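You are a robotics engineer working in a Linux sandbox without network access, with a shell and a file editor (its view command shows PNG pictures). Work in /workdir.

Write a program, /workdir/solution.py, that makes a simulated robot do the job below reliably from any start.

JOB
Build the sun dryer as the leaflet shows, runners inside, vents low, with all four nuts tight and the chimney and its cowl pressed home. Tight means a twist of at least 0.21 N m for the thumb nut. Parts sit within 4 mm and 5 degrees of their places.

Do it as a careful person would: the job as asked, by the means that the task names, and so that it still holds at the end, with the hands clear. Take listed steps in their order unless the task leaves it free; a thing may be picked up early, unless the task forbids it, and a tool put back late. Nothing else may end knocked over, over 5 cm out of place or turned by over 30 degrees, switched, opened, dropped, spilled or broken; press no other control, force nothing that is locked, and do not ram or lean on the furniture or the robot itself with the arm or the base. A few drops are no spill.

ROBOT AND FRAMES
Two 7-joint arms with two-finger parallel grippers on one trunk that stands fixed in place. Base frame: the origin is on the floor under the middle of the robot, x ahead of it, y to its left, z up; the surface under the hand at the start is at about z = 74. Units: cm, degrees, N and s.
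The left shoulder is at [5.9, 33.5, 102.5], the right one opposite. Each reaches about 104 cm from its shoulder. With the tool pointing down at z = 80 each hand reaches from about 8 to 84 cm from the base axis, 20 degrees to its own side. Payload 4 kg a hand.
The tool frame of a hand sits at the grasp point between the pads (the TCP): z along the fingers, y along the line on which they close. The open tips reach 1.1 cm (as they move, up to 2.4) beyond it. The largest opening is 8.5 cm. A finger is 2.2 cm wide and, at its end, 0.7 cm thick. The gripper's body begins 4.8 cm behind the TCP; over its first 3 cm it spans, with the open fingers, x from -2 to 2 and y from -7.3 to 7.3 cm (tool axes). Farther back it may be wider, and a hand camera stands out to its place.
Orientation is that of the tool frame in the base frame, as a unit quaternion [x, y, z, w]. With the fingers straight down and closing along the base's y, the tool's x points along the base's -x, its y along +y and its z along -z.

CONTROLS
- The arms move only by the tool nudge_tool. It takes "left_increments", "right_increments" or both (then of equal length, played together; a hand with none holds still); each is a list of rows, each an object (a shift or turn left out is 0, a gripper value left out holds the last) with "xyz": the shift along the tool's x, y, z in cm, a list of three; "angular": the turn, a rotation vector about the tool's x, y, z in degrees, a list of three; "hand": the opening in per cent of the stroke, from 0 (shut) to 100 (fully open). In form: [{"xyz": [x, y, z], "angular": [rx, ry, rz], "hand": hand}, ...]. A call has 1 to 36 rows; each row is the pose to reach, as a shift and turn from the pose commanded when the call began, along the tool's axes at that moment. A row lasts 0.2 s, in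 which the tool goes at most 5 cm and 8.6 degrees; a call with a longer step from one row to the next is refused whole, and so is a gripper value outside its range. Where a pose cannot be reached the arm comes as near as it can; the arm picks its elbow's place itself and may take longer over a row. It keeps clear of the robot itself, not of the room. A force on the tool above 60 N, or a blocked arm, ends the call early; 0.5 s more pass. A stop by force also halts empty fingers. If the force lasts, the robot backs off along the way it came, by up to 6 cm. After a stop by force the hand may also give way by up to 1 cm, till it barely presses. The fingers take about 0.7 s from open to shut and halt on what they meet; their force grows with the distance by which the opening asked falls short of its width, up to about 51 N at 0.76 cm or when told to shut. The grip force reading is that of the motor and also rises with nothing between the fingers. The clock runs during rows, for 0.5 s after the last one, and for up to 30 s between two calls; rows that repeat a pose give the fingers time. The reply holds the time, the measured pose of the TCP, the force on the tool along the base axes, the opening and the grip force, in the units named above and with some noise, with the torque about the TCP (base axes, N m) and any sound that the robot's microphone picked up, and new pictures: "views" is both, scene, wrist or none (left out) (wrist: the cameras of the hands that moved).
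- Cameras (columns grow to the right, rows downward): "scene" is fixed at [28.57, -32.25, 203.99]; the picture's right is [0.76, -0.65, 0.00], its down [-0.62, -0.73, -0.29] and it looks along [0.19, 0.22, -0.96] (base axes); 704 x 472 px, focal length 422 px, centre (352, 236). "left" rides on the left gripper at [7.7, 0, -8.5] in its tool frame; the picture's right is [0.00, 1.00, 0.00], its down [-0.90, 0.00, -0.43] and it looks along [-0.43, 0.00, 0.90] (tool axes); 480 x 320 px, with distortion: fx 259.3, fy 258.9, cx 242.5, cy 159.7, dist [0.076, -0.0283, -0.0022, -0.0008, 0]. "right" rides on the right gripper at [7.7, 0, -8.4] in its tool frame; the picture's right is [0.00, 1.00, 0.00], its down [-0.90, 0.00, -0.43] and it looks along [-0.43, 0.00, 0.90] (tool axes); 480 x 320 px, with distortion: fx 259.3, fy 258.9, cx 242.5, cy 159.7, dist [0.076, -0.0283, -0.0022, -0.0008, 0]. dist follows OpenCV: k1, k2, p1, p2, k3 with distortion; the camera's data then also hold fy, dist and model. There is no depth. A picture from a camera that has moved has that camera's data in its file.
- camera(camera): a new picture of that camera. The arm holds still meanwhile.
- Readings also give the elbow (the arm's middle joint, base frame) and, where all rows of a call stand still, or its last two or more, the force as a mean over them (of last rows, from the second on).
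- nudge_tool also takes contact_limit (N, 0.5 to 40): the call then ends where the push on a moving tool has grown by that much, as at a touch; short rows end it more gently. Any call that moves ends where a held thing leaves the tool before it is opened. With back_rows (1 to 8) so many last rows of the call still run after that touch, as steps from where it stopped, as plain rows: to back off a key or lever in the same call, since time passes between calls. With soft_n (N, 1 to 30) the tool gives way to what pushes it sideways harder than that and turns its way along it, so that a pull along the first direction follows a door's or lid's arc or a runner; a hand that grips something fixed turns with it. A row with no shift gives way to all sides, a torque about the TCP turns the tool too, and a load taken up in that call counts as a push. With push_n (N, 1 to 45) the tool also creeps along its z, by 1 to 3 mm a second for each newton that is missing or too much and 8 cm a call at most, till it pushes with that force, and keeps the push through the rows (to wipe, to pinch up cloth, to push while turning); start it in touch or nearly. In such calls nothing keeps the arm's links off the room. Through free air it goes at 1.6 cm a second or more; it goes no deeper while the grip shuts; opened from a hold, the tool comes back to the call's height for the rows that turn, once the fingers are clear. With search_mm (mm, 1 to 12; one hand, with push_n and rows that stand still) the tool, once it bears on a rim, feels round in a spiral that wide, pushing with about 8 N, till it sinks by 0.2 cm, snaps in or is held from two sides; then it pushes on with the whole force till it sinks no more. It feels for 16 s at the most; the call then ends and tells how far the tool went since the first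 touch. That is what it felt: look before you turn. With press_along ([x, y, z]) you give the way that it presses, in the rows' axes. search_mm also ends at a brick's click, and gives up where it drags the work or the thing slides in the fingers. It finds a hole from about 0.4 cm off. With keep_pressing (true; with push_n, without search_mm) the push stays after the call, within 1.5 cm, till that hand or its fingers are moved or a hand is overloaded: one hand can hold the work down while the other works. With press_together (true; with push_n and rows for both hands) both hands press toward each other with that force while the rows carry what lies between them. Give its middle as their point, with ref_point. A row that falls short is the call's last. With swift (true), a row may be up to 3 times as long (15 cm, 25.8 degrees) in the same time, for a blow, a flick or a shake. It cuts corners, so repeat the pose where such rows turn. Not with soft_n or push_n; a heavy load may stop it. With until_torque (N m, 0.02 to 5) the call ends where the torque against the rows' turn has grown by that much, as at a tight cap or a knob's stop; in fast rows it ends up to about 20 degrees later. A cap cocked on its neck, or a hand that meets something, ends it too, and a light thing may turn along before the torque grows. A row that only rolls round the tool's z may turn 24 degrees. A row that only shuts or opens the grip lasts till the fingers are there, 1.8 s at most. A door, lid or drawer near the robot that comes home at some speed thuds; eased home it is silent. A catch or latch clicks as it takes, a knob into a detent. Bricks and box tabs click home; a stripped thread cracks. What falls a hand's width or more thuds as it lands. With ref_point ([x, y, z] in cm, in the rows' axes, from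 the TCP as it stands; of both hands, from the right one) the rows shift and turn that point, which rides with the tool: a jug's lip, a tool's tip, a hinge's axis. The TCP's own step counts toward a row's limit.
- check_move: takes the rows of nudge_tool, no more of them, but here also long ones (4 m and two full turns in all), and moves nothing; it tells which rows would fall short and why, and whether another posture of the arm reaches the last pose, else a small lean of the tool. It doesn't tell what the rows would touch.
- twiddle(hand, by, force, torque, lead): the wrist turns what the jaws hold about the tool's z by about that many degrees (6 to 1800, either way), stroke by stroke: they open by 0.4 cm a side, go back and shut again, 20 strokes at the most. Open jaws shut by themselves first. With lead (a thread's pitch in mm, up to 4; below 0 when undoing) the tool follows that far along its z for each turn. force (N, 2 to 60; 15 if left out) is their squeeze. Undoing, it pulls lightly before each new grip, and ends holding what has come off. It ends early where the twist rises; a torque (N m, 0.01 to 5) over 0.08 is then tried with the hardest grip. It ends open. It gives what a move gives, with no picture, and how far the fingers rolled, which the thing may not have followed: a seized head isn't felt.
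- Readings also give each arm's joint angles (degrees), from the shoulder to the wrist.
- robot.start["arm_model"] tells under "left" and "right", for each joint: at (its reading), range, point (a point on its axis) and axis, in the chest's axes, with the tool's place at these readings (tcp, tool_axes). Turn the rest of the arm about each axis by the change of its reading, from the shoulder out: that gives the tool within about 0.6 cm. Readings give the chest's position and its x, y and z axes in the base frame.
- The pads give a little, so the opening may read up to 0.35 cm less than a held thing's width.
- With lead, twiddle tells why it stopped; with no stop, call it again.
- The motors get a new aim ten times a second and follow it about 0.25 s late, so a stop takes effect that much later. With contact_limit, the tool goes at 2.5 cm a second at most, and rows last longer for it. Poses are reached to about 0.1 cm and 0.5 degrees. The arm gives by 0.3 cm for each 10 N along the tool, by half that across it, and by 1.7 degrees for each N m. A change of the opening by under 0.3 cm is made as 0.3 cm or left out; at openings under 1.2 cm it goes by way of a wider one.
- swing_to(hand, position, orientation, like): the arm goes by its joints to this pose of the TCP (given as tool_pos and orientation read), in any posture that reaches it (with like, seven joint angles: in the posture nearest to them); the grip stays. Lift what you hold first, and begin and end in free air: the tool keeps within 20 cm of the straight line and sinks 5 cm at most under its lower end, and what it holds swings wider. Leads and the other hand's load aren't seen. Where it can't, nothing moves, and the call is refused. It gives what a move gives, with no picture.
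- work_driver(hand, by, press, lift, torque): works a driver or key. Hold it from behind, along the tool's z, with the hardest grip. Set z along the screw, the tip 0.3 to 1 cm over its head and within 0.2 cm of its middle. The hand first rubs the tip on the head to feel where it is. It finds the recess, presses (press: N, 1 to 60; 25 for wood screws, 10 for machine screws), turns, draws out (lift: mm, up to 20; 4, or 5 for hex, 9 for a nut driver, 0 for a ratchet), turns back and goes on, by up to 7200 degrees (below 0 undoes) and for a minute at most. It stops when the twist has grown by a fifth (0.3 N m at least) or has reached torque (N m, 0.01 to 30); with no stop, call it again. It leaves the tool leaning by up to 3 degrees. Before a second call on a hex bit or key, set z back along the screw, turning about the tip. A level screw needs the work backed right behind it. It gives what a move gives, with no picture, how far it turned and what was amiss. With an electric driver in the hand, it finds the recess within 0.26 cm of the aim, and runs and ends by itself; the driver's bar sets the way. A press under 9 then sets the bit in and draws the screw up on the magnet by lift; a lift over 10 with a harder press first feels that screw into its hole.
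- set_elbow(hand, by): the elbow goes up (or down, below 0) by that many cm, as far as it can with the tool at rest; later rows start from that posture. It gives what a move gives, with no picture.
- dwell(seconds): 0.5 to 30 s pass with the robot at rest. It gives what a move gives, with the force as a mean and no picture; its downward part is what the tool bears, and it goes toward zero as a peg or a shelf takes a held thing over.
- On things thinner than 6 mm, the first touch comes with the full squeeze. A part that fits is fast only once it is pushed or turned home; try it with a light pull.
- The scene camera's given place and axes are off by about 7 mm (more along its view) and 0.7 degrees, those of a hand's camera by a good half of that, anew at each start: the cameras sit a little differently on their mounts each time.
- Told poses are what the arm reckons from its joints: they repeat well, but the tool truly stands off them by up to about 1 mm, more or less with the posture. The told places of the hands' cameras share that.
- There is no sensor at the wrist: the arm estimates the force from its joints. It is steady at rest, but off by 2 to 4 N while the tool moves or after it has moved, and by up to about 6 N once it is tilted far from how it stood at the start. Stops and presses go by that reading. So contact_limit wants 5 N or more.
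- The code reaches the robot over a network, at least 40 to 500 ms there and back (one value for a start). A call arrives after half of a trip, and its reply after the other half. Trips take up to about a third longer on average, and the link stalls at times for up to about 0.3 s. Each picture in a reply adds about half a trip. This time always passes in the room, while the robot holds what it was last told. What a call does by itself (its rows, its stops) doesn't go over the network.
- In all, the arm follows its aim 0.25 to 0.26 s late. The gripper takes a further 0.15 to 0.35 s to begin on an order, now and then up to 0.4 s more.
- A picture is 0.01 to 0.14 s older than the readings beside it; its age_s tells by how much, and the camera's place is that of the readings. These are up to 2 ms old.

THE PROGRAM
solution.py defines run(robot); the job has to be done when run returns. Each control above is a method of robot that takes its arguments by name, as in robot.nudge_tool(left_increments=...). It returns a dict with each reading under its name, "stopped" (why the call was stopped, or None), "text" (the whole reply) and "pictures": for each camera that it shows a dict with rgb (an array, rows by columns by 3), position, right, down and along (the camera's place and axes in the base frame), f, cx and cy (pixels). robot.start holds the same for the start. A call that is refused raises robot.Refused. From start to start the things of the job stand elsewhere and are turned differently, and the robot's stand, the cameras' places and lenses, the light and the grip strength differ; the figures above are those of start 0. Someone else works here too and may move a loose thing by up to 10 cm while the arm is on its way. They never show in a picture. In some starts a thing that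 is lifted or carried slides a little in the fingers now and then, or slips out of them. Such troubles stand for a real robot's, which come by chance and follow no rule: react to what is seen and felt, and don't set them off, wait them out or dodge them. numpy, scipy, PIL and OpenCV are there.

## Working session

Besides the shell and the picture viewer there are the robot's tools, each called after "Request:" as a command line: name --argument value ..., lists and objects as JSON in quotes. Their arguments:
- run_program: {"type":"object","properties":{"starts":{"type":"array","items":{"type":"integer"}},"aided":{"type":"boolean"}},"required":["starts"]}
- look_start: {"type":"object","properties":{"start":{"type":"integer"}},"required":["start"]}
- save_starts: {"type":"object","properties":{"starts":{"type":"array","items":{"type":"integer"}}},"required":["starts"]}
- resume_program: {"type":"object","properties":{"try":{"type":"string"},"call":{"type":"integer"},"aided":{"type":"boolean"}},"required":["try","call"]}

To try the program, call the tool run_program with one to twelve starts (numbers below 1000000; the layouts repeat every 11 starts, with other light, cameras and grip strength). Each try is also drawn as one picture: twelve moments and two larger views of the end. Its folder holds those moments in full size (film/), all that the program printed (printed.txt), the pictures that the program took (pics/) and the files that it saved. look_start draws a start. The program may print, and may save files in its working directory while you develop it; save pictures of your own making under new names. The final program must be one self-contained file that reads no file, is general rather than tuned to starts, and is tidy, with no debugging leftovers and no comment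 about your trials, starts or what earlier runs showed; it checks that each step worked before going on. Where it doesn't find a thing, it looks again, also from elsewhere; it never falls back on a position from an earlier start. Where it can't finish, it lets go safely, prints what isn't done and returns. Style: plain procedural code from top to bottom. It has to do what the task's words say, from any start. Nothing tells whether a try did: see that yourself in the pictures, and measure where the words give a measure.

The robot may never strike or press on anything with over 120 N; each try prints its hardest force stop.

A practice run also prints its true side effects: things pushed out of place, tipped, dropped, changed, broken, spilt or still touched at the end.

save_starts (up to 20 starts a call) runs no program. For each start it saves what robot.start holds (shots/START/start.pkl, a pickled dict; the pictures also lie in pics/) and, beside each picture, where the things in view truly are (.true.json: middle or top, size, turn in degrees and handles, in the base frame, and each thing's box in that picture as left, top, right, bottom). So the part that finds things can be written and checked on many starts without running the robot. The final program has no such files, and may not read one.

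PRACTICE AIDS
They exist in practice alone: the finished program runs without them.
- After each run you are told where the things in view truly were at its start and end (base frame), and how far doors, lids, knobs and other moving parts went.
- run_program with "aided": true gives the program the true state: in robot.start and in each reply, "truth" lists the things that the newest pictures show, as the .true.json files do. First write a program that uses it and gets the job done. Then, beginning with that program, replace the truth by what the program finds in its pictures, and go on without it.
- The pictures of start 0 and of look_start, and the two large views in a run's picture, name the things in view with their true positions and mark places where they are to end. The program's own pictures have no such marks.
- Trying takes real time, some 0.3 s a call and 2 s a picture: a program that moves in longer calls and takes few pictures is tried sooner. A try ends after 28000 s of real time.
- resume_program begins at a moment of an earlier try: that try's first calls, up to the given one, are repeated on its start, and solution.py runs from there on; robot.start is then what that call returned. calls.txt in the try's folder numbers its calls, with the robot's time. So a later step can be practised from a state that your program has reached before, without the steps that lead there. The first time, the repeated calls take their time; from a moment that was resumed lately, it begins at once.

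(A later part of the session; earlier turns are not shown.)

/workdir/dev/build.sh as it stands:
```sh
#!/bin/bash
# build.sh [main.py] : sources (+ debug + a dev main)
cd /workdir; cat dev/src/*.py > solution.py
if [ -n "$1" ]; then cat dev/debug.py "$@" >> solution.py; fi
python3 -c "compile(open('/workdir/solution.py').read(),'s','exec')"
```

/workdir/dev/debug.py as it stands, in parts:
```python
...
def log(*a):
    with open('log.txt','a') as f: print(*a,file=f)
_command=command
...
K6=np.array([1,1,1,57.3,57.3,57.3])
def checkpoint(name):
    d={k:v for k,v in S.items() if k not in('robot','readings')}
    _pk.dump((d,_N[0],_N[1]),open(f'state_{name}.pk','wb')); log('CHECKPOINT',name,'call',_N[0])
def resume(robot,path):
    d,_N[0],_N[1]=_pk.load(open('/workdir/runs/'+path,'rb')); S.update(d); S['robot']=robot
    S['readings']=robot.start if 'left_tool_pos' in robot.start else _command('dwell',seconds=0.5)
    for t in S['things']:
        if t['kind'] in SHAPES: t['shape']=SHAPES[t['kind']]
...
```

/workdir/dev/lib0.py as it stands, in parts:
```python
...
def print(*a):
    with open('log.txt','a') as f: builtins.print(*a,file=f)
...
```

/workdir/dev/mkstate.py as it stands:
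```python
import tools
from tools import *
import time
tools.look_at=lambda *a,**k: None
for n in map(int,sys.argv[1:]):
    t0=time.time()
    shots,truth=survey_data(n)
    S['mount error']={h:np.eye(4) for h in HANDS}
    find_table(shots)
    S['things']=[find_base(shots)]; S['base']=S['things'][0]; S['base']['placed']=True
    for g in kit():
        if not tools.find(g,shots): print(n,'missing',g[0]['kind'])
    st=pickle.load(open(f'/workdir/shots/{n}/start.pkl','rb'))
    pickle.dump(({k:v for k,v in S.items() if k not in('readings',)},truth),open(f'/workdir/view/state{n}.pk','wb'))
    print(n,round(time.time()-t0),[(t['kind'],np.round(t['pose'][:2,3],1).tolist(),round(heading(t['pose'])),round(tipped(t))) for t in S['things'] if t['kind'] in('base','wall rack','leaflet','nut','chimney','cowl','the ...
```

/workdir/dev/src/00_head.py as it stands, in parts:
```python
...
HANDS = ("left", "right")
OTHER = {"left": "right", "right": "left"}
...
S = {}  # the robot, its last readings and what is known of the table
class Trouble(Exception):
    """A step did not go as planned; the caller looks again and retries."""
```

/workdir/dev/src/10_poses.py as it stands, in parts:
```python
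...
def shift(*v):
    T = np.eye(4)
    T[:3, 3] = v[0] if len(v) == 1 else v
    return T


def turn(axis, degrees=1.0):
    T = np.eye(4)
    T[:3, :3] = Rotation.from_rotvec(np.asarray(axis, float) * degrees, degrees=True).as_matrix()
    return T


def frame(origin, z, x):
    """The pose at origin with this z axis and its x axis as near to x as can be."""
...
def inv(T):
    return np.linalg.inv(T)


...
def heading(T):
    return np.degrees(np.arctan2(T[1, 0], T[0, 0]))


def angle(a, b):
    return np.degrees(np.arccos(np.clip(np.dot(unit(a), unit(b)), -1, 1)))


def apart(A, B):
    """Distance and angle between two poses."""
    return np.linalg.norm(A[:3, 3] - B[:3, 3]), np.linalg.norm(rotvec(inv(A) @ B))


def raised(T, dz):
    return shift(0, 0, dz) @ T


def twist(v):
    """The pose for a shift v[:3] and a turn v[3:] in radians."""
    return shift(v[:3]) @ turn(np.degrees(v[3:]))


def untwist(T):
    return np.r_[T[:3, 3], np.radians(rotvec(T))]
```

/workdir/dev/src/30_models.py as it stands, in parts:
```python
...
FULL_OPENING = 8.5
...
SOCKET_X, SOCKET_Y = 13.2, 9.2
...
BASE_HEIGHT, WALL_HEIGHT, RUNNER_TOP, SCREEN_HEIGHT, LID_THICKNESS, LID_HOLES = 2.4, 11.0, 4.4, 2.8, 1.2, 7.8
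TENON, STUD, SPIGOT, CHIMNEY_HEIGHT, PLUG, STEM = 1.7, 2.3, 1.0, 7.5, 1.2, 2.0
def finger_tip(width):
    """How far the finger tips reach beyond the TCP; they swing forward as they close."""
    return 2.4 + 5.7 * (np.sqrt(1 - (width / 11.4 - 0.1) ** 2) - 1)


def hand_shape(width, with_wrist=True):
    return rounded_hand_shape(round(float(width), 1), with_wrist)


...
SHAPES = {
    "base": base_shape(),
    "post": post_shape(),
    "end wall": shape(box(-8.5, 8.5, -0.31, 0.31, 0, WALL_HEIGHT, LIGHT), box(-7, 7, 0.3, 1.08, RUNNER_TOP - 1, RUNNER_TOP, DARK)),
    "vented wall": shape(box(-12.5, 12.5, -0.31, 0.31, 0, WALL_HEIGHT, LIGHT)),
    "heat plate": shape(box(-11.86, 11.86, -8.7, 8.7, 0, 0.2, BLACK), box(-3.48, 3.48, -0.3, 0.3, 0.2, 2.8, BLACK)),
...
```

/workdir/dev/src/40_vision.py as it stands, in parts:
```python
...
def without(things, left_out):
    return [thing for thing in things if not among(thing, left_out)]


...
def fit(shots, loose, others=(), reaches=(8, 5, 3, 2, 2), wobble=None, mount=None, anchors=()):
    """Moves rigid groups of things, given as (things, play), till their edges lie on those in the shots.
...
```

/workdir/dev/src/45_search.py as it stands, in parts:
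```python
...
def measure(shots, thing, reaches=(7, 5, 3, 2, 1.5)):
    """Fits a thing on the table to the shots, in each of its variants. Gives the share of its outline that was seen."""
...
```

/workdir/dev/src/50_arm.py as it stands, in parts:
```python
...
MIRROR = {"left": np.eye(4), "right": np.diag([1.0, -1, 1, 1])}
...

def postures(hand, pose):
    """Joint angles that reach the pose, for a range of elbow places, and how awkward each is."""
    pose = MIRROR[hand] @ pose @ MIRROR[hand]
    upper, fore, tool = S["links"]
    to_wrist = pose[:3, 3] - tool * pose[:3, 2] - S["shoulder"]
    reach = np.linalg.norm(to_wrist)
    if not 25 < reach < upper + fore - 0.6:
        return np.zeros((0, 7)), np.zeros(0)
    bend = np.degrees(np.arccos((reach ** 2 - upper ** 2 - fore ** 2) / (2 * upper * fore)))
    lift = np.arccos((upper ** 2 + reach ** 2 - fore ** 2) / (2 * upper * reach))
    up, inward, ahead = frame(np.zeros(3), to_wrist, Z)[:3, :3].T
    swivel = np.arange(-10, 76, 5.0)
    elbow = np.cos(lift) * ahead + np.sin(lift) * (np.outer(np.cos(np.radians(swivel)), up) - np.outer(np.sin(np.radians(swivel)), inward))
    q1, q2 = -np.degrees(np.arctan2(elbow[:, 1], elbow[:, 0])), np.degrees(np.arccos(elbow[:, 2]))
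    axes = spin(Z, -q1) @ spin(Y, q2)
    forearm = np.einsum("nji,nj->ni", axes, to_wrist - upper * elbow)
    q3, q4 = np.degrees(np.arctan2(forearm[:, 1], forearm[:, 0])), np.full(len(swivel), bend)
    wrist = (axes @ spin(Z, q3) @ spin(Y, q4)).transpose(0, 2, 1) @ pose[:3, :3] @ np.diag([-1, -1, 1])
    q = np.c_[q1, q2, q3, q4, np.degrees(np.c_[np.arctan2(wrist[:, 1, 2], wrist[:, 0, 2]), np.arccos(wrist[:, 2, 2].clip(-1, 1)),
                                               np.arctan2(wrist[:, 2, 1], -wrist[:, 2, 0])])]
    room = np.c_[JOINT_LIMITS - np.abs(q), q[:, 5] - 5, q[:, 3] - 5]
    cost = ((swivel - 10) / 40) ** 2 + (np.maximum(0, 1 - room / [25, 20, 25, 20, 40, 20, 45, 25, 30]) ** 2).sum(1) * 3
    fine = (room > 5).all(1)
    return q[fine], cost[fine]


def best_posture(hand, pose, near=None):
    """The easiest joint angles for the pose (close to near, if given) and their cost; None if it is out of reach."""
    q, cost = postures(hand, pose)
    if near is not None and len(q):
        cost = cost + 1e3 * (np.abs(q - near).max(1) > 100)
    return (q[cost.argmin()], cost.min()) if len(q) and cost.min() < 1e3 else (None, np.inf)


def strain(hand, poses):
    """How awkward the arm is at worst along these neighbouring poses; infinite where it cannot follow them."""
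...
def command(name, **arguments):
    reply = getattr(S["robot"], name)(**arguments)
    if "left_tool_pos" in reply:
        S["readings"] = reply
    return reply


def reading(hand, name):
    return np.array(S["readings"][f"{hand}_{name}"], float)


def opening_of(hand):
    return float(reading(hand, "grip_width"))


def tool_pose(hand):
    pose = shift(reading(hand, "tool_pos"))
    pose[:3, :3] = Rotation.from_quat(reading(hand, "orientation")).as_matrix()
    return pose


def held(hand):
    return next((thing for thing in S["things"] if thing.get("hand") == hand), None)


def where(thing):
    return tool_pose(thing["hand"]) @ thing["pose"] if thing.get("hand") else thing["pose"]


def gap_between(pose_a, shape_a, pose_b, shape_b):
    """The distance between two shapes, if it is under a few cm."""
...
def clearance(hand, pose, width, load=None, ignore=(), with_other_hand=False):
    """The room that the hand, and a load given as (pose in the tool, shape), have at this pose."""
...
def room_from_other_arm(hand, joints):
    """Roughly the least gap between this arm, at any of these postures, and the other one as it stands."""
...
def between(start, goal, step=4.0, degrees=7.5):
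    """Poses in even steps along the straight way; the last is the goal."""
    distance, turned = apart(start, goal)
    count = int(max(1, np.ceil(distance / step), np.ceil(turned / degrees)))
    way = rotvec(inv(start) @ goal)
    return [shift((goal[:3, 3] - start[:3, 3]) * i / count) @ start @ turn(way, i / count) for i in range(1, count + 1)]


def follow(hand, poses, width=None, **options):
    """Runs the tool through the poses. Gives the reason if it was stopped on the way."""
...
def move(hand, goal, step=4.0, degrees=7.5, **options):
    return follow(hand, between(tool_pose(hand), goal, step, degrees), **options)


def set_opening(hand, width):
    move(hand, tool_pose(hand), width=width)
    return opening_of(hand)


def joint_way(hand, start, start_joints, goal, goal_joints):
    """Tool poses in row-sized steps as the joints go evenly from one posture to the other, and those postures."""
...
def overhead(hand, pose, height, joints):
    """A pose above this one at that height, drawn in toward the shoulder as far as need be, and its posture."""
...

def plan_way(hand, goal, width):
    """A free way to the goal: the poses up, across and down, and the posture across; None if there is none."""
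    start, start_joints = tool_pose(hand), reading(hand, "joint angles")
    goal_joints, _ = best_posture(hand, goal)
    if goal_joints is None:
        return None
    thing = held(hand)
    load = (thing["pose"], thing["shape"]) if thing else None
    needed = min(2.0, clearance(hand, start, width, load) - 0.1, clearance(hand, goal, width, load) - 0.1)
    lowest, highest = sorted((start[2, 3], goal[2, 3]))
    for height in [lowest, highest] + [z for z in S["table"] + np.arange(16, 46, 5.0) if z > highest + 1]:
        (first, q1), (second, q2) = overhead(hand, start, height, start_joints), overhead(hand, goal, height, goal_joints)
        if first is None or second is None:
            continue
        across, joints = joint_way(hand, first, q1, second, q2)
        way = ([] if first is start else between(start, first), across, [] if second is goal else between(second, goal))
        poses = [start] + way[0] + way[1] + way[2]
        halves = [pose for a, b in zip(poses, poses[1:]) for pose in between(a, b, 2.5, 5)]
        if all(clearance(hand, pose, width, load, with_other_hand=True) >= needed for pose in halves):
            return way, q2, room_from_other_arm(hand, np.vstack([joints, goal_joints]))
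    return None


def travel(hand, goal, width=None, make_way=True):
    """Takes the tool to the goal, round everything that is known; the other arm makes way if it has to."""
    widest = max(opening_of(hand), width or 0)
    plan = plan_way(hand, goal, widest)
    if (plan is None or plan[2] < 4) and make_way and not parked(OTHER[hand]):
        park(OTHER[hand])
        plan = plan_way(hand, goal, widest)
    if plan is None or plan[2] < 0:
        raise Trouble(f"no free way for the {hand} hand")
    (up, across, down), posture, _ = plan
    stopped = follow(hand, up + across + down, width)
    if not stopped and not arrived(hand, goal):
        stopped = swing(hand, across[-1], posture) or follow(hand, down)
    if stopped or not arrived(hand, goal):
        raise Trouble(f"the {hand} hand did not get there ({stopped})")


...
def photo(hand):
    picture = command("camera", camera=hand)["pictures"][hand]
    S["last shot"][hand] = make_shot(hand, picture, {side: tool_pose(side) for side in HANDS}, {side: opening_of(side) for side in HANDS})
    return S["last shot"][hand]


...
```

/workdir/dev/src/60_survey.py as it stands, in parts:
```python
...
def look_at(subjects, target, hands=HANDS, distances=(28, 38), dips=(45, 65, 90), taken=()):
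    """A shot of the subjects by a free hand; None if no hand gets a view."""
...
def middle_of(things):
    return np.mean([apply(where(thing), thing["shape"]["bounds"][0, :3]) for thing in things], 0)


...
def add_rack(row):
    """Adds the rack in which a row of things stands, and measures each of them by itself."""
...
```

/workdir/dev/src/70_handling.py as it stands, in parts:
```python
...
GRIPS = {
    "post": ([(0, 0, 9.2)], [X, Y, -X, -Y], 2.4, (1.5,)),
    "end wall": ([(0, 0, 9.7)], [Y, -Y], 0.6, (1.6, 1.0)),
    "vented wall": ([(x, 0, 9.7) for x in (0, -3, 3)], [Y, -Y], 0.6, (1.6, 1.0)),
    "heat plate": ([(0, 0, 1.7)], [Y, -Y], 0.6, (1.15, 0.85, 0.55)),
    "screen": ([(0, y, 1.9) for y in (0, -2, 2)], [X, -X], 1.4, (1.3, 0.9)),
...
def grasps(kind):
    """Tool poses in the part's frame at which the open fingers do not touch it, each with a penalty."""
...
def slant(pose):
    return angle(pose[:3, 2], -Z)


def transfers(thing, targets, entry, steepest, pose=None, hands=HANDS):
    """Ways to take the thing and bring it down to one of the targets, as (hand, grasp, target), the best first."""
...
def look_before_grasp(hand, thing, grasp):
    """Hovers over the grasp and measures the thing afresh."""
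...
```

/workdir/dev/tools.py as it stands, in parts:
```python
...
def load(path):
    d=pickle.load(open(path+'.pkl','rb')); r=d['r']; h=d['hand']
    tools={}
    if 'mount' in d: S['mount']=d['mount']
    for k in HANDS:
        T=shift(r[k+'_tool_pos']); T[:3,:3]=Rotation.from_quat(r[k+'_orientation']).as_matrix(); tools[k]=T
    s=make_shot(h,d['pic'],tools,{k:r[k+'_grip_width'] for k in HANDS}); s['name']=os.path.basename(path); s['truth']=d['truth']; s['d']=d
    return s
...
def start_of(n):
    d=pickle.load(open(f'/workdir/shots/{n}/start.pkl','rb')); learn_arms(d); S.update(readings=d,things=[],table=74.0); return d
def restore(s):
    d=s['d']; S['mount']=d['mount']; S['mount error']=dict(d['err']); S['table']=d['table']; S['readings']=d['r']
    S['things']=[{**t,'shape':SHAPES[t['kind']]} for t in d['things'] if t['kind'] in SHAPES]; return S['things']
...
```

```bash
cd /workdir; grep -E "^#(10[2-9]|11[01]|119|12[0-7]) " runs/008_start1/log.txt | cut -c1-220; sed -n '100,112p' runs/008_start1/calls.txt | cut -c1-200; cat > dev/m2.py <<'E'
def peek(tag):
    r=_command('camera',camera='scene')
    log(tag,[(t['name'][:3],t['centre'],t['tilt']) for t in r['truth'] if 'wall' in t['name']])
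def run(robot):
    resume(robot,'008_start1/state_posts.pk')
    places=[shift(SOCKET_X*x,0,0)@turn(Z,90*x) for x in (1,-1)]
    thing=[t for t in S['things'] if t['kind']=='end wall'][0]
    _,hand,grasp,target=transfers(thing,[S['base']['pose']@p for p in places],11,55)[0]
    shot=look_before_grasp(hand,thing,grasp); measure([shot],thing); peek('before')
    goal=thing['pose']@grasp
    move(hand, raised(goal, 3.6), step=1.5, width=2.1); move(hand, goal, step=0.45, contact_limit=9); peek('down')
    g=set_opening(hand,0); peek('closed')
    thing.update(hand=hand,pose=inv(grasp),gripped=g)
    w=where(thing)[:3,2]
    move(hand, shift(4*w)@tool_pose(hand), step=1.0); peek('lifted')
    plan=plan_way(hand,raised(target@inv(thing['pose']),12.2),0.6)
    for leg in plan[0]: log([np.round(p[:3,3],1).tolist()+[round(heading(p))] for p in leg])
    follow(hand,sum(plan[0],[])); peek('carried')
E
dev/build.sh dev/m2.py
```

```text
#102 t=203.7 rt=233 fit_part/look_before_grasp/travel r nudge n=4  p=[68.19, -8.52, 92.36] F=[0.5, -0.2, -1.4] T=[0.06, 0.2, -0.11] w=8.51 q=[13, 57, -30, 42, 27, 83, 58] 
#103 photo right s033
#104 t=206.8 rt=235 fit_part/take r nudge n=3  p=[68.26, -8.26, 88.78] F=[-0.3, -0.3, -1.0] T=[0.09, -0.11, 0.05] w=2.13 q=[12, 56, -31, 52, 30, 72, 53] 
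#105 t=209.2 rt=237 fit_part/take r nudge n=8 {'contact_limit': 9} p=[68.27, -8.36, 85.22] F=[-0.6, 0.2, -0.3] T=[0.04, -0.04, -0.01] w=2.13 q=[11, 58, -30, 56, 31, 67, 52] 
#106 t=210.6 rt=238 fit_part/take/set_opening r nudge n=1  p=[68.18, -8.33, 85.24] F=[-2.1, 0.0, 0.2] T=[0.2, 0.33, 0.11] w=0.61 q=[11, 58, -30, 55, 30, 67, 52] 
#107 t=212.4 rt=241 fit_part/take r nudge n=5  p=[67.81, -8.35, 89.28] F=[1.3, 0.4, -2.3] T=[-0.07, 0.36, -0.03] w=0.61 q=[11, 55, -31, 54, 30, 71, 53] 
#108 t=215.5 rt=244 fit_part/travel/park l nudge n=11  p=[42.07, 42.02, 105.99] F=[0.8, -0.8, -0.3] T=[0.25, 0.06, 0.02] w=8.51 q=[4, 8, 21, 95, -4, 76, -82] 
#109 t=220.2 rt=249 fit_part/travel r nudge n=19  p=[51.04, 4.44, 99.05] F=[-0.3, -1.1, -0.1] T=[0.02, -0.04, -0.05] w=0.61 q=[21, 48, -48, 56, 33, 88, 123] 
#110 photo right s034
#111 t=223.4 rt=253 measure_in_hand/look_at/travel l nudge n=9  p=[62.57, 24.41, 99.5] F=[-0.7, -0.9, 0.3] T=[0.51, -0.24, 0.0] w=8.51 q=[-7, 57, 1, 36, -33, 110, -58] 
#119 t=239.5 rt=275 fit_part/look_before_grasp/travel r nudge n=14  p=[71.53, -8.63, 92.73] F=[0.6, -0.8, 0.1] T=[0.0, 0.16, -0.12] w=8.47 q=[15, 63, -27, 26, 25, 90, 63] 
#120 photo right s037
#121 t=241.9 rt=277 fit_part/take r nudge n=3  p=[71.38, -8.35, 89.57] F=[-1.2, -0.4, -1.6] T=[0.09, -0.24, 0.08] w=2.13 q=[14, 63, -27, 33, 25, 84, 61] 
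#122 t=244.5 rt=279 fit_part/take r nudge n=9 {'contact_limit': 9} p=[71.41, -8.56, 85.95] F=[-0.2, 1.4, 0.3] T=[-0.25, -0.04, 0.0] w=2.13 q=[14, 65, -27, 36, 25, 80, 60] 
#123 t=246.1 rt=281 fit_part/take/set_opening r nudge n=1  p=[71.49, -8.53, 86.03] F=[1.2, 0.5, 1.0] T=[-0.27, -0.32, 0.0] w=0.61 q=[14, 64, -27, 37, 26, 79, 60] 
#124 t=247.7 rt=284 fit_part/take r nudge n=4  p=[71.14, -8.45, 89.96] F=[0.2, 1.2, -2.2] T=[-0.24, -0.19, 0.07] w=0.61 q=[14, 63, -27, 32, 25, 85, 61] 
#125 t=252.1 rt=289 fit_part/travel r nudge n=18  p=[51.56, -21.86, 99.64] F=[0.0, 0.7, -1.0] T=[-0.17, 0.09, -0.11] w=0.61 q=[1, 25, -18, 85, 8, 71, -20] 
#126 photo right s038
#127 t=256.1 rt=294 measure_in_hand/look_at/travel l nudge n=10  p=[42.37, -5.51, 105.15] F=[0.6, 0.5, 0.8] T=[0.3, -0.03, -0.05] w=8.51 q=[56, 15, 19, 94, -18, 50, -150] 
100 200.8 s nudge_tool
101 201.1 s camera
102 203.7 s nudge_tool
103 203.9 s camera
104 206.8 s nudge_tool
105 209.2 s nudge_tool
106 210.6 s nudge_tool
107 212.4 s nudge_tool
108 215.5 s nudge_tool
109 220.2 s nudge_tool
110 220.4 s camera
111 223.4 s nudge_tool
112 223.7 s camera
```

Request:
resume_program --try "008_start1" --call 101 --aided true

```text
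start 1: the program crashed; ended at 214 s after 10 calls; force stops 0; side effects: sun end1 is still touched; picture: runs/009_start1/film.png
truly, at the start (base frame, cm): dryer base middle [51.4, -8.6, 75.2], turned -89.0 degrees; corner post middle [51.9, -29.0, 82.4], turned -90.0 degrees; corner post middle [57.1, -29.1, 82.4], turned -90.0 degrees; corner post middle [62.3, -29.1, 82.4], turned -90.0 degrees; corner post middle [67.5, -29.1, 82.4], turned -90.0 degrees; end wall middle [68.1, -8.4, 80.3], turned 90.0 degrees; vented wall middle [75.5, -8.4, 80.3], turned -90.0 degrees; end wall middle [71.5, -8.4, 80.3], turned 90.0 degrees; vented wall middle [78.9, -8.4, 80.3], turned -90.0 degrees; heat plate middle [65.3, 30.4, 75.4], turned -177.0 degrees; drying screen middle [38.5, -50.2, 75.4], turned -86.0 degrees; drying screen middle [63.9, -53.7, 75.4], turned 110.0 degrees; glazed lid middle [38.6, 35.1, 75.9], turned -86.0 degrees; thermometer middle [32.0, -10.5, 75.7], turned -163.0 degrees; thumb nut middle [24.9, 13.3, 74.8], turned -122.0 degrees; thumb nut middle [45.6, 14.2, 74.8], turned 140.0 degrees
truly, at the end (base frame, cm): dryer base middle [51.4, -8.6, 75.2], turned -89.0 degrees; corner post middle [41.9, 4.4, 82.2], turned -89.0 degrees; corner post middle [42.5, -22.0, 82.2], turned 1.0 degrees; corner post middle [60.3, 4.7, 82.2], turned -179.0 degrees; corner post middle [60.9, -21.6, 82.2], turned 92.0 degrees; end wall middle [67.9, -8.4, 84.3], turned 90.0 degrees; vented wall middle [75.5, -8.4, 80.3], turned -90.0 degrees; end wall middle [71.5, -8.4, 80.3], turned 90.0 degrees; vented wall middle [78.9, -8.4, 80.3], turned -90.0 degrees; heat plate middle [65.3, 30.4, 75.4], turned -177.0 degrees; drying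 screen middle [38.5, -50.2, 75.4], turned -86.0 degrees; drying screen middle [63.9, -53.7, 75.4], turned 110.0 degrees; glazed lid middle [38.6, 35.1, 75.9], turned -86.0 degrees; thermometer middle [32.0, -10.5, 75.7], turned -163.0 degrees; thumb nut middle [24.9, 13.3, 74.8], turned -122.0 degrees; thumb nut middle [45.6, 14.2, 74.8], turned 140.0 degrees
Traceback (most recent call last):
  File "solution.py", line 1314, in run
    for leg in plan[0]: log([np.round(p[:3,3],1).tolist()+[round(heading(p))] for p in leg])
               ~~~~^^^
TypeError: 'NoneType' object is not subscriptable
```

```bash
cd /workdir
cat > dev/t.py <<'E'
from tools import *
s=load('/workdir/runs/008_start1/s033'); restore(s)
s2=load('/workdir/runs/008_start1/s034')
th=[t for t in S['things'] if t['kind']=='end wall'][0]
h=[t for t in s2['d']['things'] if t.get('hand')][0]
r=dict(s2['d']['r']); 
start=shift(67.81,-8.35,89.28)@turn(Y,-3.8)@shift(-tool_pose('right')[:3,3])@tool_pose('right')
r['right_tool_pos']=start[:3,3]; r['right_orientation']=Rotation.from_matrix(start[:3,:3]).as_quat(); r['right_joint angles']=[11, 55, -31, 54, 30, 71, 53]
r['left_tool_pos']=[42,42,106]; r['left_joint angles']=[4, 8, 21, 95, -4, 76, -82]
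S['readings']=r; th.update(hand='right',pose=h['pose'])
plan=plan_way('right',s2['tools']['right'],0.6)
for leg in plan[0]: print([np.round(p[:3,3],1).tolist()+[round(heading(p)),round(clearance('right',p,0.6,(th['pose'],th['shape'])),1)] for p in leg])
E
cd dev; python3 t.py; grep -E "before|down|closed|lifted" ../runs/009_start1/log.txt | cut -c1-250
```

```text
[[67.8, -8.4, 92.5, 90, np.float64(2.1)], [67.8, -8.4, 95.8, 90, np.float64(1.9)], [67.8, -8.4, 99.0, 90, np.float64(3.4)]]
[[66.7, -7.1, 99.0, 97, np.float64(3.7)], [65.5, -5.9, 99.0, 104, np.float64(3.0)], [64.3, -4.8, 99.0, 111, np.float64(1.2)], [63.0, -3.6, 99.0, 118, np.float64(0.4)], [61.8, -2.6, 99.0, 125, np.float64(1.1)], [60.5, -1.5, 99.0, 132, np.float64(1.9)], [59.2, -0.5, 99.0, 139, np.float64(2.6)], [57.9, 0.4, 99.0, 146, np.float64(2.9)], [56.6, 1.3, 99.0, 153, np.float64(2.9)], [55.1, 2.2, 99.0, 161, np.float64(2.5)], [53.8, 3.0, 99.0, 167, np.float64(1.8)], [52.4, 3.7, 99.0, 174, np.float64(1.2)], [51.0, 4.4, 99.0, -179, np.float64(0.3)]]
[]
#102 t=203.7 rt=153 look_before_grasp/travel r nudge n=4  p=[68.18, -8.51, 92.39] F=[0.3, -0.2, -1.2] T=[0.05, 0.2, -0.11] w=8.51 q=[13, 57, -30, 42, 27, 83, 58] 
before [('end', [68.1, -8.4, 80.3], 3), ('ven', [75.5, -8.4, 80.3], 0), ('end', [71.5, -8.4, 80.3], 3), ('ven', [78.9, -8.4, 80.3], 0)]
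down [('end', [68.1, -8.4, 80.3], 3), ('ven', [75.5, -8.4, 80.3], 0), ('end', [71.5, -8.4, 80.3], 3), ('ven', [78.9, -8.4, 80.3], 0)]
closed [('end', [68.1, -8.4, 80.3], 2), ('ven', [75.5, -8.4, 80.3], 0), ('end', [71.5, -8.4, 80.3], 3), ('ven', [78.9, -8.4, 80.3], 0)]
lifted [('end', [67.9, -8.4, 84.3], 2), ('ven', [75.5, -8.4, 80.3], 0), ('end', [71.5, -8.4, 80.3], 3), ('ven', [78.9, -8.4, 80.3], 0)]
```

```bash
cd /workdir; python3 - <<'E'
import re
p='dev/src/50_arm.py'; s=open(p).read()
old=s[s.index('def plan_way('):s.index('def travel(')]
new='''def paced(hand, poses, width, load, needed):
    """The way through the poses, with short steps where there is little room; None if there is less than needed."""
    legs, room = list(zip(poses, poses[1:])), []
    for a, b in legs:
        room.append(min(clearance(hand, pose, width, load, with_other_hand=True) for pose in between(a, b, 2.5, 5)))
        if room[-1] < needed:
            return None
    return [pose for i, (a, b) in enumerate(legs) for pose in (between(a, b, 1.5, 4) if min(room[max(i - 1, 0):i + 2]) < 3 else [b])]


def plan_way(hand, goal, width):
    """A free way to the goal: the poses up, across and down, the posture across and the room left to the other arm."""
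    start, start_joints = tool_pose(hand), reading(hand, "joint angles")
    goal_joints, _ = best_posture(hand, goal)
    if goal_joints is None:
        return None
    thing = held(hand)
    load = (thing["pose"], thing["shape"]) if thing else None
    needed = [min(2.0, clearance(hand, end, width, load) - 0.15) for end in (start, goal)]
    highest = max(start[2, 3], goal[2, 3])
    for height in [0, highest] + [z for z in S["table"] + np.arange(14, 46, 3.0) if z > highest + 1]:
        (first, q1), (second, q2) = overhead(hand, start, height, start_joints), overhead(hand, goal, height, goal_joints)
        if first is None or second is None or (load and height < highest):
            continue
        across, joints = joint_way(hand, first, q1, second, q2)
        across = paced(hand, [first] + across, width, load, 2.0)
        up = across and ([] if first is start else paced(hand, [start] + between(start, first), width, load, needed[0]))
        down = across and ([] if second is goal else paced(hand, [second] + between(second, goal), width, load, needed[1]))
        if up is not None and down is not None:
            return (up, across, down), q2, room_from_other_arm(hand, np.vstack([joints, goal_joints]))
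    return None


'''
s=s.replace(old,new)
s=s.replace('''def postures(hand, pose):
    """Joint angles that reach the pose, for a range of elbow places, and how awkward each is."""
    pose = MIRROR[hand] @ pose @ MIRROR[hand]
''','''@functools.lru_cache(maxsize=20000)
def postures(hand, entries):
    """Joint angles that reach the pose with these entries, for a range of elbow places, and how awkward each is."""
    pose = MIRROR[hand] @ np.reshape(entries, (4, 4)) @ MIRROR[hand]
''')
s=s.replace("q, cost = postures(hand, pose)","q, cost = postures(hand, tuple(pose.round(4).flat))")
open(p,'w').write(s)
E
cat >> dev/tools.py <<'E'

def state(n):
    start_of(n); r=S['readings']
    d,truth=pickle.load(open(f'/workdir/view/state{n}.pk','rb')); S.update(d); S['readings']=r
    for t in S['things']: t['shape']=SHAPES[t['kind']]
    if not any(t['kind']=='end wall' for t in S['things']):
        import json
        row=sorted([t for t in truth if t['kind'].endswith('wall')],key=lambda t:t['pose'][0,3])
        for t in row: t['pose']=frame(t['pose'][:3,3],Z,row[0]['pose'][:3,0])
        S['things']+=row; add_rack(row)
    if not any(t['kind']=='screen' for t in S['things']): S['things']+=[t for t in truth if t['kind']=='screen']
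    return truth
E
cat > dev/t.py <<'E'
from tools import *
import time
GRIPS['end wall']=([(x, 0, 9.7) for x in (0,-3,3)], [Y, -Y], 0.6, (1.6, 1.0,0.2,-0.6))
GRIPS['vented wall']=([(x, 0, 9.7) for x in (0,-3,3,-6,6)], [Y, -Y], 0.6, (1.6, 1.0,0.2,-0.6))
def effort(kind,pose):
    picks=[pose@g for g,pen in grasps(kind) if pen<0.85]
    return min((slant(p)/30)**2+strain(h,[p,raised(p,4)]) for p in picks if slant(p)<45 for h in HANDS)
for n in range(11):
    state(n)
    row=[t for t in S['things'] if t['kind'].endswith(' wall')]; rack=row[0]['rack']; c=rack['pose'][:3,3]
    others=without(S['things'],row+[rack])
    print(n,len(row),np.round(row[-1]['pose'][:2,3],1),round(heading(rack['pose'])),[round(effort(t['kind'],t['pose']),1) for t in row])
    for d in (0,2,4):
        out=[]
        for yaw in (-24,-16,-8,0,8,16,24):
            M=shift(c-d*X)@turn(Z,yaw)@shift(-c)
            gap=min(gap_between(M@a['pose'],a['shape'],b['pose'],b['shape']) for a in row+[rack] for b in others)
            out.append('%4.1f%s'%(effort('vented wall',M@row[-1]['pose']),'*' if gap<0.8 else ' '))
        print('    ',d,*out)
E
cd dev; time python3 t.py
```

```text
0 4 [79.7 -4.1] 104 [np.float64(0.0), np.float64(0.5), np.float64(0.5), np.float64(1.8)]
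     0  1.9   inf   inf   1.8   0.6   0.5   0.5 
     2  0.6   2.3   2.1   0.8   0.5   0.5   0.1 
     4  0.3   0.7   1.1   0.5   0.4   0.1   0.1*
1 4 [79.  -8.5] 90 [np.float64(0.0), np.float64(0.0), np.float64(0.6), np.float64(inf)]
     0  0.1   0.4   1.0   inf   inf   1.8   0.6 
     2  0.1*  0.1*  0.4   1.5   1.9   0.7*  0.4*
     4  0.0*  0.1*  0.1*  0.5*  1.0*  0.4*  0.4*
2 4 [ 78.  -23.1] 95 [np.float64(0.0), np.float64(0.0), np.float64(0.0), np.float64(inf)]
     0  0.1   0.2   1.1   inf   inf   0.9   0.2 
     2  0.0*  0.0   0.1   0.5   0.5   0.1*  0.0*
     4  0.0*  0.0*  0.0*  0.0*  0.0*  0.0*  0.0*
3 4 [ 79.  -21.2] 119 [np.float64(0.0), np.float64(0.0), np.float64(0.1), np.float64(0.8)]
     0  inf   inf   inf   0.8   0.2   0.1   0.1 
     2  inf   inf   1.1   0.2   0.1   0.0   0.0 
     4  0.8   0.6   0.2*  0.0*  0.0*  0.0*  0.0*
4 4 [ 77.7 -18.6] 72 [np.float64(0.0), np.float64(0.0), np.float64(0.0), np.float64(0.1)]
     0  0.0   0.0   0.1   0.1   0.3   1.4   inf 
     2  0.0*  0.0*  0.0*  0.0*  0.1   0.3   1.3 
     4  0.0*  0.0*  0.0*  0.0*  0.0*  0.0*  0.1*
5 4 [ 81.4 -14.3] 93 [np.float64(0.0), np.float64(0.0), np.float64(inf), np.float64(inf)]
     0  0.4   1.5   inf   inf   inf   inf   1.8*
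     2  0.1*  0.5*  2.2*  inf*  inf*  1.9*  1.8*
     4  0.1*  0.1*  0.5*  inf*  2.3*  1.8*  0.6*
6 4 [ 77.  -24.7] 73 [np.float64(0.0), np.float64(0.0), np.float64(0.0), np.float64(0.1)]
     0  0.0   0.0   0.0   0.1   0.3   1.6   inf 
     2  0.0*  0.0*  0.0*  0.0*  0.0   0.2   0.5 
     4  0.0*  0.0*  0.0*  0.0*  0.0*  0.0*  0.0*
7 4 [79.4 -3.8] 89 [np.float64(0.0), np.float64(0.1), np.float64(0.9), np.float64(inf)]
     0  0.4   0.4   1.5   inf   2.7   1.2*  0.5*
     2  0.1   0.3   0.5   2.0   1.8*  0.5*  0.5*
     4  0.1*  0.1*  0.2*  0.5*  0.5*  0.4*  0.1*
8 4 [78.  -7.9] 89 [np.float64(0.0), np.float64(0.0), np.float64(0.3), np.float64(2.5)]
     0  0.1   0.3   0.6   2.5   2.3   1.2   0.5 
     2  0.1*  0.1*  0.2*  0.7   1.7   0.5*  0.5*
     4  0.0*  0.0*  0.1*  0.2*  0.5*  0.5*  0.1*
9 4 [ 74.7 -28.1] 85 [np.float64(0.0), np.float64(0.0), np.float64(0.0), np.float64(0.0)]
     0  0.0   0.0   0.0   0.0   0.0   0.0   0.0 
     2  0.0   0.0   0.0   0.0   0.0   0.0   0.0 
     4  0.0*  0.0*  0.0*  0.0*  0.0   0.0*  0.0*
10 4 [ 86.3 -23.3] 88 [np.float64(0.4), np.float64(inf), np.float64(inf), np.float64(inf)]
     0  2.4   inf   inf   inf   inf   inf   inf 
     2  1.3   inf   inf   inf   inf   inf   inf 
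     4  0.5*  1.9   inf   inf   inf   inf   inf 
real	0m7.545s
user	0m7.526s
sys	0m0.128s
```

```bash
cd /workdir; cat > dev/t.py <<'E'
from tools import *
GRIPS['end wall']=([(x, 0, 9.7) for x in (0,-3,3)], [Y, -Y], 0.6, (1.6, 1.0,0.2,-0.6))
GRIPS['vented wall']=([(x, 0, 9.7) for x in (0,-3,3,-6,6)], [Y, -Y], 0.6, (1.6, 1.0,0.2,-0.6))
def effort(kind,pose,lean):
    top=shift(0,0,11)
    n=pose[:3,1]*np.sign(-pose[0,1])
    P=frame((pose@top)[:3,3],Z+np.tan(np.radians(lean))*n,pose[:3,0])@inv(top)
    picks=[P@g for g,pen in grasps(kind) if pen<0.85]
    return min((slant(p)/30)**2+strain(h,[p,shift(n*1+P[:3,2]*3.2)@p]) for p in picks if slant(p)<45 for h in HANDS)
for n in range(11):
    state(n)
    row=[t for t in S['things'] if t['kind'].endswith(' wall')]; rack=row[0]['rack']; c=rack['pose'][:3,3]
    print(n,np.round(row[-1]['pose'][:2,3],1),round(heading(rack['pose'])),[[float(round(effort(t['kind'],t['pose'],l),1)) for t in row[1:]] for l in (3,5,6.5)])
    if n in (5,10):
      for d in (0,2,4):
        print('   ',d,['%4.1f'%effort('vented wall',shift(c-d*X)@turn(Z,yaw)@shift(-c)@row[-1]['pose'],5) for yaw in (-24,-16,-8,0,8,16,24)])
E
cd dev; time python3 t.py
```

```text
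0 [79.7 -4.1] 104 [[0.2, 0.5, 0.9], [0.0, 0.4, 0.6], [0.0, 0.2, 0.5]]
1 [79.  -8.5] 90 [[0.0, 0.1, 1.5], [0.0, 0.0, 0.8], [0.0, 0.0, 0.5]]
2 [ 78.  -23.1] 95 [[0.0, 0.0, 0.5], [0.0, 0.0, 0.1], [0.0, 0.0, 0.0]]
3 [ 79.  -21.2] 119 [[0.0, 0.0, 0.1], [0.0, 0.0, 0.1], [0.0, 0.0, 0.0]]
4 [ 77.7 -18.6] 72 [[0.0, 0.0, 0.0], [0.0, 0.0, 0.0], [0.0, 0.0, 0.0]]
5 [ 81.4 -14.3] 93 [[0.0, 1.0, inf], [0.0, 0.4, inf], [0.0, 0.2, inf]]
    0 [' 0.1', ' 0.4', ' 1.2', ' inf', ' inf', ' 2.0', ' 1.8']
    2 [' 0.1', ' 0.1', ' 0.3', ' 1.4', ' 2.3', ' 1.8', ' 0.6']
    4 [' 0.0', ' 0.0', ' 0.0', ' 0.2', ' 0.6', ' 0.6', ' 0.2']
6 [ 77.  -24.7] 73 [[0.0, 0.0, 0.0], [0.0, 0.0, 0.0], [0.0, 0.0, 0.0]]
7 [79.4 -3.8] 89 [[0.1, 0.4, 2.4], [0.0, 0.2, 1.2], [0.0, 0.2, 0.7]]
8 [78.  -7.9] 89 [[0.0, 0.1, 0.8], [0.0, 0.0, 0.4], [0.0, 0.0, 0.2]]
9 [ 74.7 -28.1] 85 [[0.0, 0.0, 0.0], [0.0, 0.0, 0.0], [0.0, 0.0, 0.0]]
10 [ 86.3 -23.3] 88 [[1.0, inf, inf], [0.3, inf, inf], [0.2, inf, inf]]
    0 [' 0.6', ' 2.9', ' inf', ' inf', ' inf', ' inf', ' inf']
    2 [' 0.4', ' 0.8', ' inf', ' inf', ' inf', ' inf', ' inf']
    4 [' 0.1', ' 0.3', ' 1.0', ' inf', ' inf', ' inf', ' inf']
real	0m3.393s
user	0m3.542s
sys	0m0.040s
```

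```bash
cd /workdir
cat > dev/src/70_handling.py <<'E'
# ---------------------------------------------------------------- taking

EIGHT_WAYS = [turn(Z, yaw)[:3, 0] for yaw in range(0, 360, 45)]
# For each part: the points to grip, the lines along which to close, its width there and how deep the tips may go.
GRIPS = {
    "post": ([(0, 0, 9.2)], [X, Y, -X, -Y], 2.4, (1.5, 0.9)),
    "end wall": ([(x, 0, 9.7) for x in (0, -3, 3)], [Y, -Y], 0.6, (1.6, 1.0, 0.2)),
    "vented wall": ([(x, 0, 9.7) for x in (0, -3, 3)], [Y, -Y], 0.6, (1.6, 1.0, 0.2)),
    "heat plate": ([(0, 0, 1.7)], [Y, -Y], 0.6, (1.15, 0.85, 0.55)),
    "screen": ([(0, y, 1.9) for y in (0, -2, 2)], [X, -X], 1.4, (1.3, 0.9)),
    "lid": ([(0, 0, 2.7)], [Y, -Y], 1.55, (1.15, 0.85, 0.55)),
    "nut": ([(0, 0, 1.05)], EIGHT_WAYS, 2.7, (0.65, 0.4, 0.15)),
    "chimney": ([(0, 0, 4.0), (0, 0, 5.6)], EIGHT_WAYS, 3.2, (1.1, 0.7)),
    "cowl": ([(0, 0, 2.8)], EIGHT_WAYS, 4.8, (1.0, 0.7)),
    "thermometer": ([(0, 0, 2.7)], EIGHT_WAYS, 4.0, (0.5,)),
}
SPARE = 1.5  # how much wider than a part the fingers open
WALL_LEAN = 5  # walls have play in their rack; leaning them toward the robot brings them within reach


@functools.cache
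def grasps(kind):
    """Tool poses in the part's frame at which the open fingers do not touch it, each with a penalty."""
    points, lines, width, depths = GRIPS[kind]
    tilts = range(-180, 180, 15) if kind == "nut" else range(-50, 51, 10)
    result = []
    for (i, point), line, tilt, (j, depth) in itertools.product(enumerate(points), lines, tilts, enumerate(depths)):
        grasp = shift(point) @ turn(line, tilt) @ frame(0 * Z, -Z, np.cross(line, -Z)) @ shift(0, 0, depth - finger_tip(width))
        if gap_between(grasp, hand_shape(width + 0.7), np.eye(4), SHAPES[kind]) > 0.2:
            result.append((grasp, 0.5 * (i > 0) + 0.4 * j))
    return result


def slant(pose):
    return angle(pose[:3, 2], -Z)


def as_taken(thing):
    """The pose that the fingers aim for. In a rack that is the thing set straight, its top staying where it is."""
    pose, top = thing["pose"], shift(0, 0, WALL_HEIGHT)
    if "rack" not in thing:
        return pose
    lean = -np.sign(pose[0, 1]) * np.tan(np.radians(WALL_LEAN)) * (thing["kind"] != "post")
    return frame((pose @ top)[:3, 3], Z + lean * pose[:3, 1] * [1, 1, 0], pose[:3, 0]) @ inv(top)


def pick_cost(hand, pose, grasp):
    pick = pose @ grasp
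    if slant(pick) > 56 or abs(pick[2, 1]) > 0.15:
        return np.inf
    return (slant(pick) / 30) ** 2 + strain(hand, [pick, shift(-4, 0, 4) @ pick]) if strain(hand, [shift(-1, 0, 3) @ pick]) < np.inf else np.inf


def transfer(thing, targets, rise, steepest, hands=HANDS):
    """The best way to take the thing and lower it onto one of the targets, as (cost, hand, grasp, target); or None."""
    pose, width = as_taken(thing), GRIPS[thing["kind"]][2] + SPARE
    options = []
    for hand, (grasp, penalty) in itertools.product(hands, grasps(thing["kind"])):
        places = [(target, target @ grasp) for target in targets if (target @ grasp)[2, 2] < -np.cos(np.radians(steepest))]
        cost = penalty + pick_cost(hand, pose, grasp) if places else np.inf
        for target, place in places if cost < np.inf else ():
            total = cost + (slant(place) / 20) ** 2 + strain(hand, [place, raised(place, rise)])
            if total < np.inf and abs(place[2, 1]) < 0.15:
                rolls = [best_posture(hand, end)[0][6] for end in (pose @ grasp, place)]
                total += (abs(rolls[0] - reading(hand, "joint angles")[6]) + abs(rolls[1] - rolls[0])) / 300
                options.append((total, hand, grasp, target))
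    best = None
    for total, hand, grasp, target in sorted(options, key=lambda option: option[0]):
        if best and total > best[0]:
            break
        room = min(max(room_beside(hand, thing, pose @ grasp))[0], clearance(hand, target @ grasp, width, ignore=[thing]))
        if room > 0.12 and (not best or total + 4 * max(0, 0.6 - room) < best[0]):
            best = total + 4 * max(0, 0.6 - room), hand, grasp, target
    return best


def room_beside(hand, thing, pose):
    """The room that the open fingers have as they come down round the thing, for a few sideways offsets."""
    width = GRIPS[thing["kind"]][2] + SPARE
    for offset in (0, 0.25, -0.25, 0.5, -0.5):
        room = min(clearance(hand, raised(pose @ shift(0, offset, 0), lift), width, ignore=[thing]) for lift in (0, 2))
        yield min(room, SPARE / 2 - abs(offset)), offset
        if room > SPARE / 2 - abs(offset):
            break


def look_before_grasp(hand, thing, grasp):
    """Hovers over the grasp and takes a shot."""
    pick = as_taken(thing) @ grasp
    hover, _ = overhead(hand, pick, pick[2, 3] + (12 if thing["kind"] in ("heat plate", "screen", "lid") else 7), None)
    if hover is None:
        raise Trouble(f"the {thing['kind']} is out of reach")
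    travel(hand, hover, next((w for w in (FULL_OPENING, 6) if clearance(hand, hover, w) > 1.5), GRIPS[thing["kind"]][2] + SPARE))
    return photo(hand)


def grip(hand, thing, grasp):
    """Closes the fingers on the thing, which has just been measured."""
    width = GRIPS[thing["kind"]][2]
    aim = as_taken(thing)
    goal = shift((thing["pose"] - aim)[:3, 3] * [1, 1, 0]) @ aim @ grasp
    down = aim @ grasp @ shift(0, max(room_beside(hand, thing, aim @ grasp))[1], 0)
    way_in = aim[:3, 2] if "rack" in thing else Z
    move(hand, shift(3.4 * way_in) @ down, step=1.5, width=width + SPARE)
    if move(hand, down, step=0.45, contact_limit=9):
        move(hand, shift(4 * way_in) @ tool_pose(hand))
        raise Trouble(f"the fingers met something on their way to the {thing['kind']}")
    if apart(tool_pose(hand), goal)[0] > 0.12:
        move(hand, goal, step=0.3)
    off = inv(tool_pose(hand)) @ goal
    gripped = set_opening(hand, 0)
    if not width - 0.5 < gripped < width + 0.3:
        set_opening(hand, width + SPARE)
        move(hand, shift(4 * way_in) @ tool_pose(hand))
        raise Trouble(f"the fingers closed to {gripped} cm on the {thing['kind']}")
    thing.update(hand=hand, pose=twist(untwist(off) * [1, 0, 1, 0, 1, 0]) @ inv(grasp), gripped=gripped)


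def draw_rack_nearer(wall):
    """If the other walls are hard to reach, slides and turns their rack a little by the wall that is held."""
    rack, hand = wall["rack"], wall["hand"]
    load = [thing for thing in S["things"] if thing.get("rack") is rack and thing is not wall] + [rack]
    if len(load) < 2 or rack.get("drawn"):
        return
    centre, choices = rack["pose"][:3, 3], []
    for pull, yaw in itertools.product((0, 1.5, 3), range(-20, 21, 5)):
        moves = [shift(centre - share * pull * X) @ turn(Z, share * yaw) @ shift(-centre) for share in (0.5, 1)]
        last = as_taken({**load[-2], "pose": shift(0.7, 0, 0) @ moves[1] @ load[-2]["pose"]})
        cost = min(pick_cost(side, last, grasp) + penalty for side in HANDS for grasp, penalty in grasps(load[-2]["kind"]))
        cost += (pull > 0 or yaw != 0) * (2 + pull / 4 + abs(yaw) / 20) + 0.2 * strain(hand, [step @ tool_pose(hand) for step in moves])
        choices.append((cost, moves))
    for cost, moves in sorted(choices, key=lambda choice: choice[0]):
        if cost == np.inf or np.allclose(moves[1], np.eye(4)):
            return
        if all(gap_between(step @ where(a), a["shape"], where(b), b["shape"]) > 0.8
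               for step in moves for a in load + [wall] for b in without(S["things"], load + [wall])):
            before = tool_pose(hand)
            move(hand, moves[1] @ before, step=0.25, degrees=1.2, contact_limit=15)
            for thing in load:
                thing.update(pose=tool_pose(hand) @ inv(before) @ thing["pose"], drawn=True)
            return


def lift(thing):
    hand, racked = thing["hand"], "rack" in thing
    if racked and thing["kind"] != "post":
        draw_rack_nearer(thing)
    move(hand, shift(3.6 * (where(thing)[:3, 2] if racked else Z)) @ tool_pose(hand), step=0.9)
    thing.pop("rack", None)
    check_grip(thing)


def check_grip(thing):
    if abs(opening_of(thing["hand"]) - thing["gripped"]) > 0.3:
        raise Trouble(f"the {thing['kind']} has left the fingers")


def pick_up(thing, hand, grasp):
    shot = look_before_grasp(hand, thing, grasp)
    before = thing["pose"]
    measure([shot], thing)
    log('pre-grasp',thing['kind'],thing['seen'],untwist(inv(before)@thing['pose'])*K6)
    grip(hand, thing, grasp)
    lift(thing)


# ---------------------------------------------------------------- placing

def built():
    return [thing for thing in S["things"] if thing.get("placed")]


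def measure_in_hand(thing, target, watched):
    """Measures how the thing sits in the fingers and where the dryer stands, as that hand reckons it."""
    hand = thing["hand"]
    shots = [photo(hand)]
    if watched:
        shots += filter(None, [look_at([thing], (middle_of([thing]) + target[:3, 3]) / 2, [OTHER[hand]], dips=(25, 40, 55))])
    before = thing["pose"], S["base"]["pose"]
    fit(shots, [(built(), (0.1, 0.1, 0.04, 0.05, 0.05, 0.3)), ([thing], (0.3, 0.02, 0.2, 0.15, 2, 0.15))], S["things"], (8, 6, 4, 3, 2, 1.5), (0.1, 0.1, 0.1, 0.2, 0.2, 0.2))
    log('in hand',len(shots),thing['seen'],untwist(thing['pose']@inv(before[0]))*K6,'base',S['base']['seen'],untwist(inv(before[1])@S['base']['pose'])*K6)
    return shots


def height_over(thing, target):
    return (where(thing) - target)[2, 3]


def press(hand, force, **options):
    down = tool_pose(hand)[:3, :3].T @ -Z
    return command("nudge_tool", **{hand + "_increments": [{}, {}]}, push_n=force, press_along=down.tolist(), **options)


def lower(thing, target, entry):
    """Lowers the thing into its place, feeling for the way in if it catches. Gives how high it stayed."""
    hand = thing["hand"]
    goal = target @ inv(thing["pose"])
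    move(hand, raised(goal, entry + 0.5), step=0.5)
    caught = move(hand, raised(goal, max(entry - 0.7, 0.1)), step=0.2, contact_limit=7)
    caught = caught or move(hand, raised(goal, -0.1), step=0.5, contact_limit=9)
    if caught and height_over(thing, target) > 0.25:
        press(hand, 12, search_mm=3)
    return height_over(thing, target)


def let_go(thing):
    hand = thing["hand"]
    thing.update(pose=where(thing), hand=None)
    set_opening(hand, GRIPS[thing["kind"]][2] + SPARE)
    move(hand, raised(tool_pose(hand), 5), step=1.5)
E
cat > dev/m1.py <<'E'
SYMMETRY = {"post": 360, "end wall": 360, "vented wall": 180, "heat plate": 180, "screen": 180, "lid": 360}
def loose(kind): return [t for t in S['things'] if t['kind']==kind and not t.get('placed')]
def fit_part(parts, places, entry, steepest=55):
    kind = parts[0]["kind"]
    spins = [place @ turn(Z, yaw) for place in places for yaw in range(0, 360, SYMMETRY.get(kind, 45))]
    ways=[(transfer(part,[S["base"]["pose"] @ spin for spin in spins], entry+1.2, steepest),part) for part in parts]
    (cost, hand, grasp, target), thing = min([w for w in ways if w[0]], key=lambda choice: choice[0][0])
    place = inv(S["base"]["pose"]) @ target
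    log('PLAN',kind,hand,cost,slant(as_taken(thing)@grasp),slant(target@grasp))
    pick_up(thing,hand,grasp)
    travel(hand, raised(target @ inv(thing["pose"]), entry + 1.2))
    check_grip(thing)
    measure_in_hand(thing, target, True)
    target = S["base"]["pose"] @ place
    left = lower(thing, target, entry)
    log('lowered',left,untwist(inv(target)@where(thing))*K6)
    let_go(thing)
    shot = photo(hand)
    thing["placed"] = True
    fit([shot], [([thing], (0.2, 0.2, 0.1, 1, 1, 2))], S["things"], (5, 3, 2, 1.5))
    log('placed',thing['seen'],untwist(inv(target)@where(thing))*K6)
    return next(i for i, p in enumerate(places) if apart(p, place)[0] < 0.1)
def run(robot):
    resume(robot,'008_start1/state_posts.pk')
    places=[shift(SOCKET_X*x,0,0)@turn(Z,90*x) for x in (1,-1)]
    while places: places.pop(fit_part(loose('end wall')[:1],places,WALL_HEIGHT))
    places=[shift(0,SOCKET_Y*y,0) for y in (1,-1)]
    while places: places.pop(fit_part(loose('vented wall')[:1],places,WALL_HEIGHT))
    checkpoint('walls')
    fit_part(loose('heat plate'),[np.eye(4)],WALL_HEIGHT)
    checkpoint('plate')
    fit_part(loose('screen'),[shift(0,0,RUNNER_TOP)],WALL_HEIGHT-RUNNER_TOP)
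    fit_part(loose('screen'),[shift(0,0,RUNNER_TOP+SCREEN_HEIGHT)],WALL_HEIGHT-RUNNER_TOP-SCREEN_HEIGHT)
    checkpoint('screens')
    fit_part(loose('lid'),[shift(0,0,WALL_HEIGHT)],STUD)
    checkpoint('lid')
E
dev/build.sh dev/m1.py
```

```text
(no output)
```

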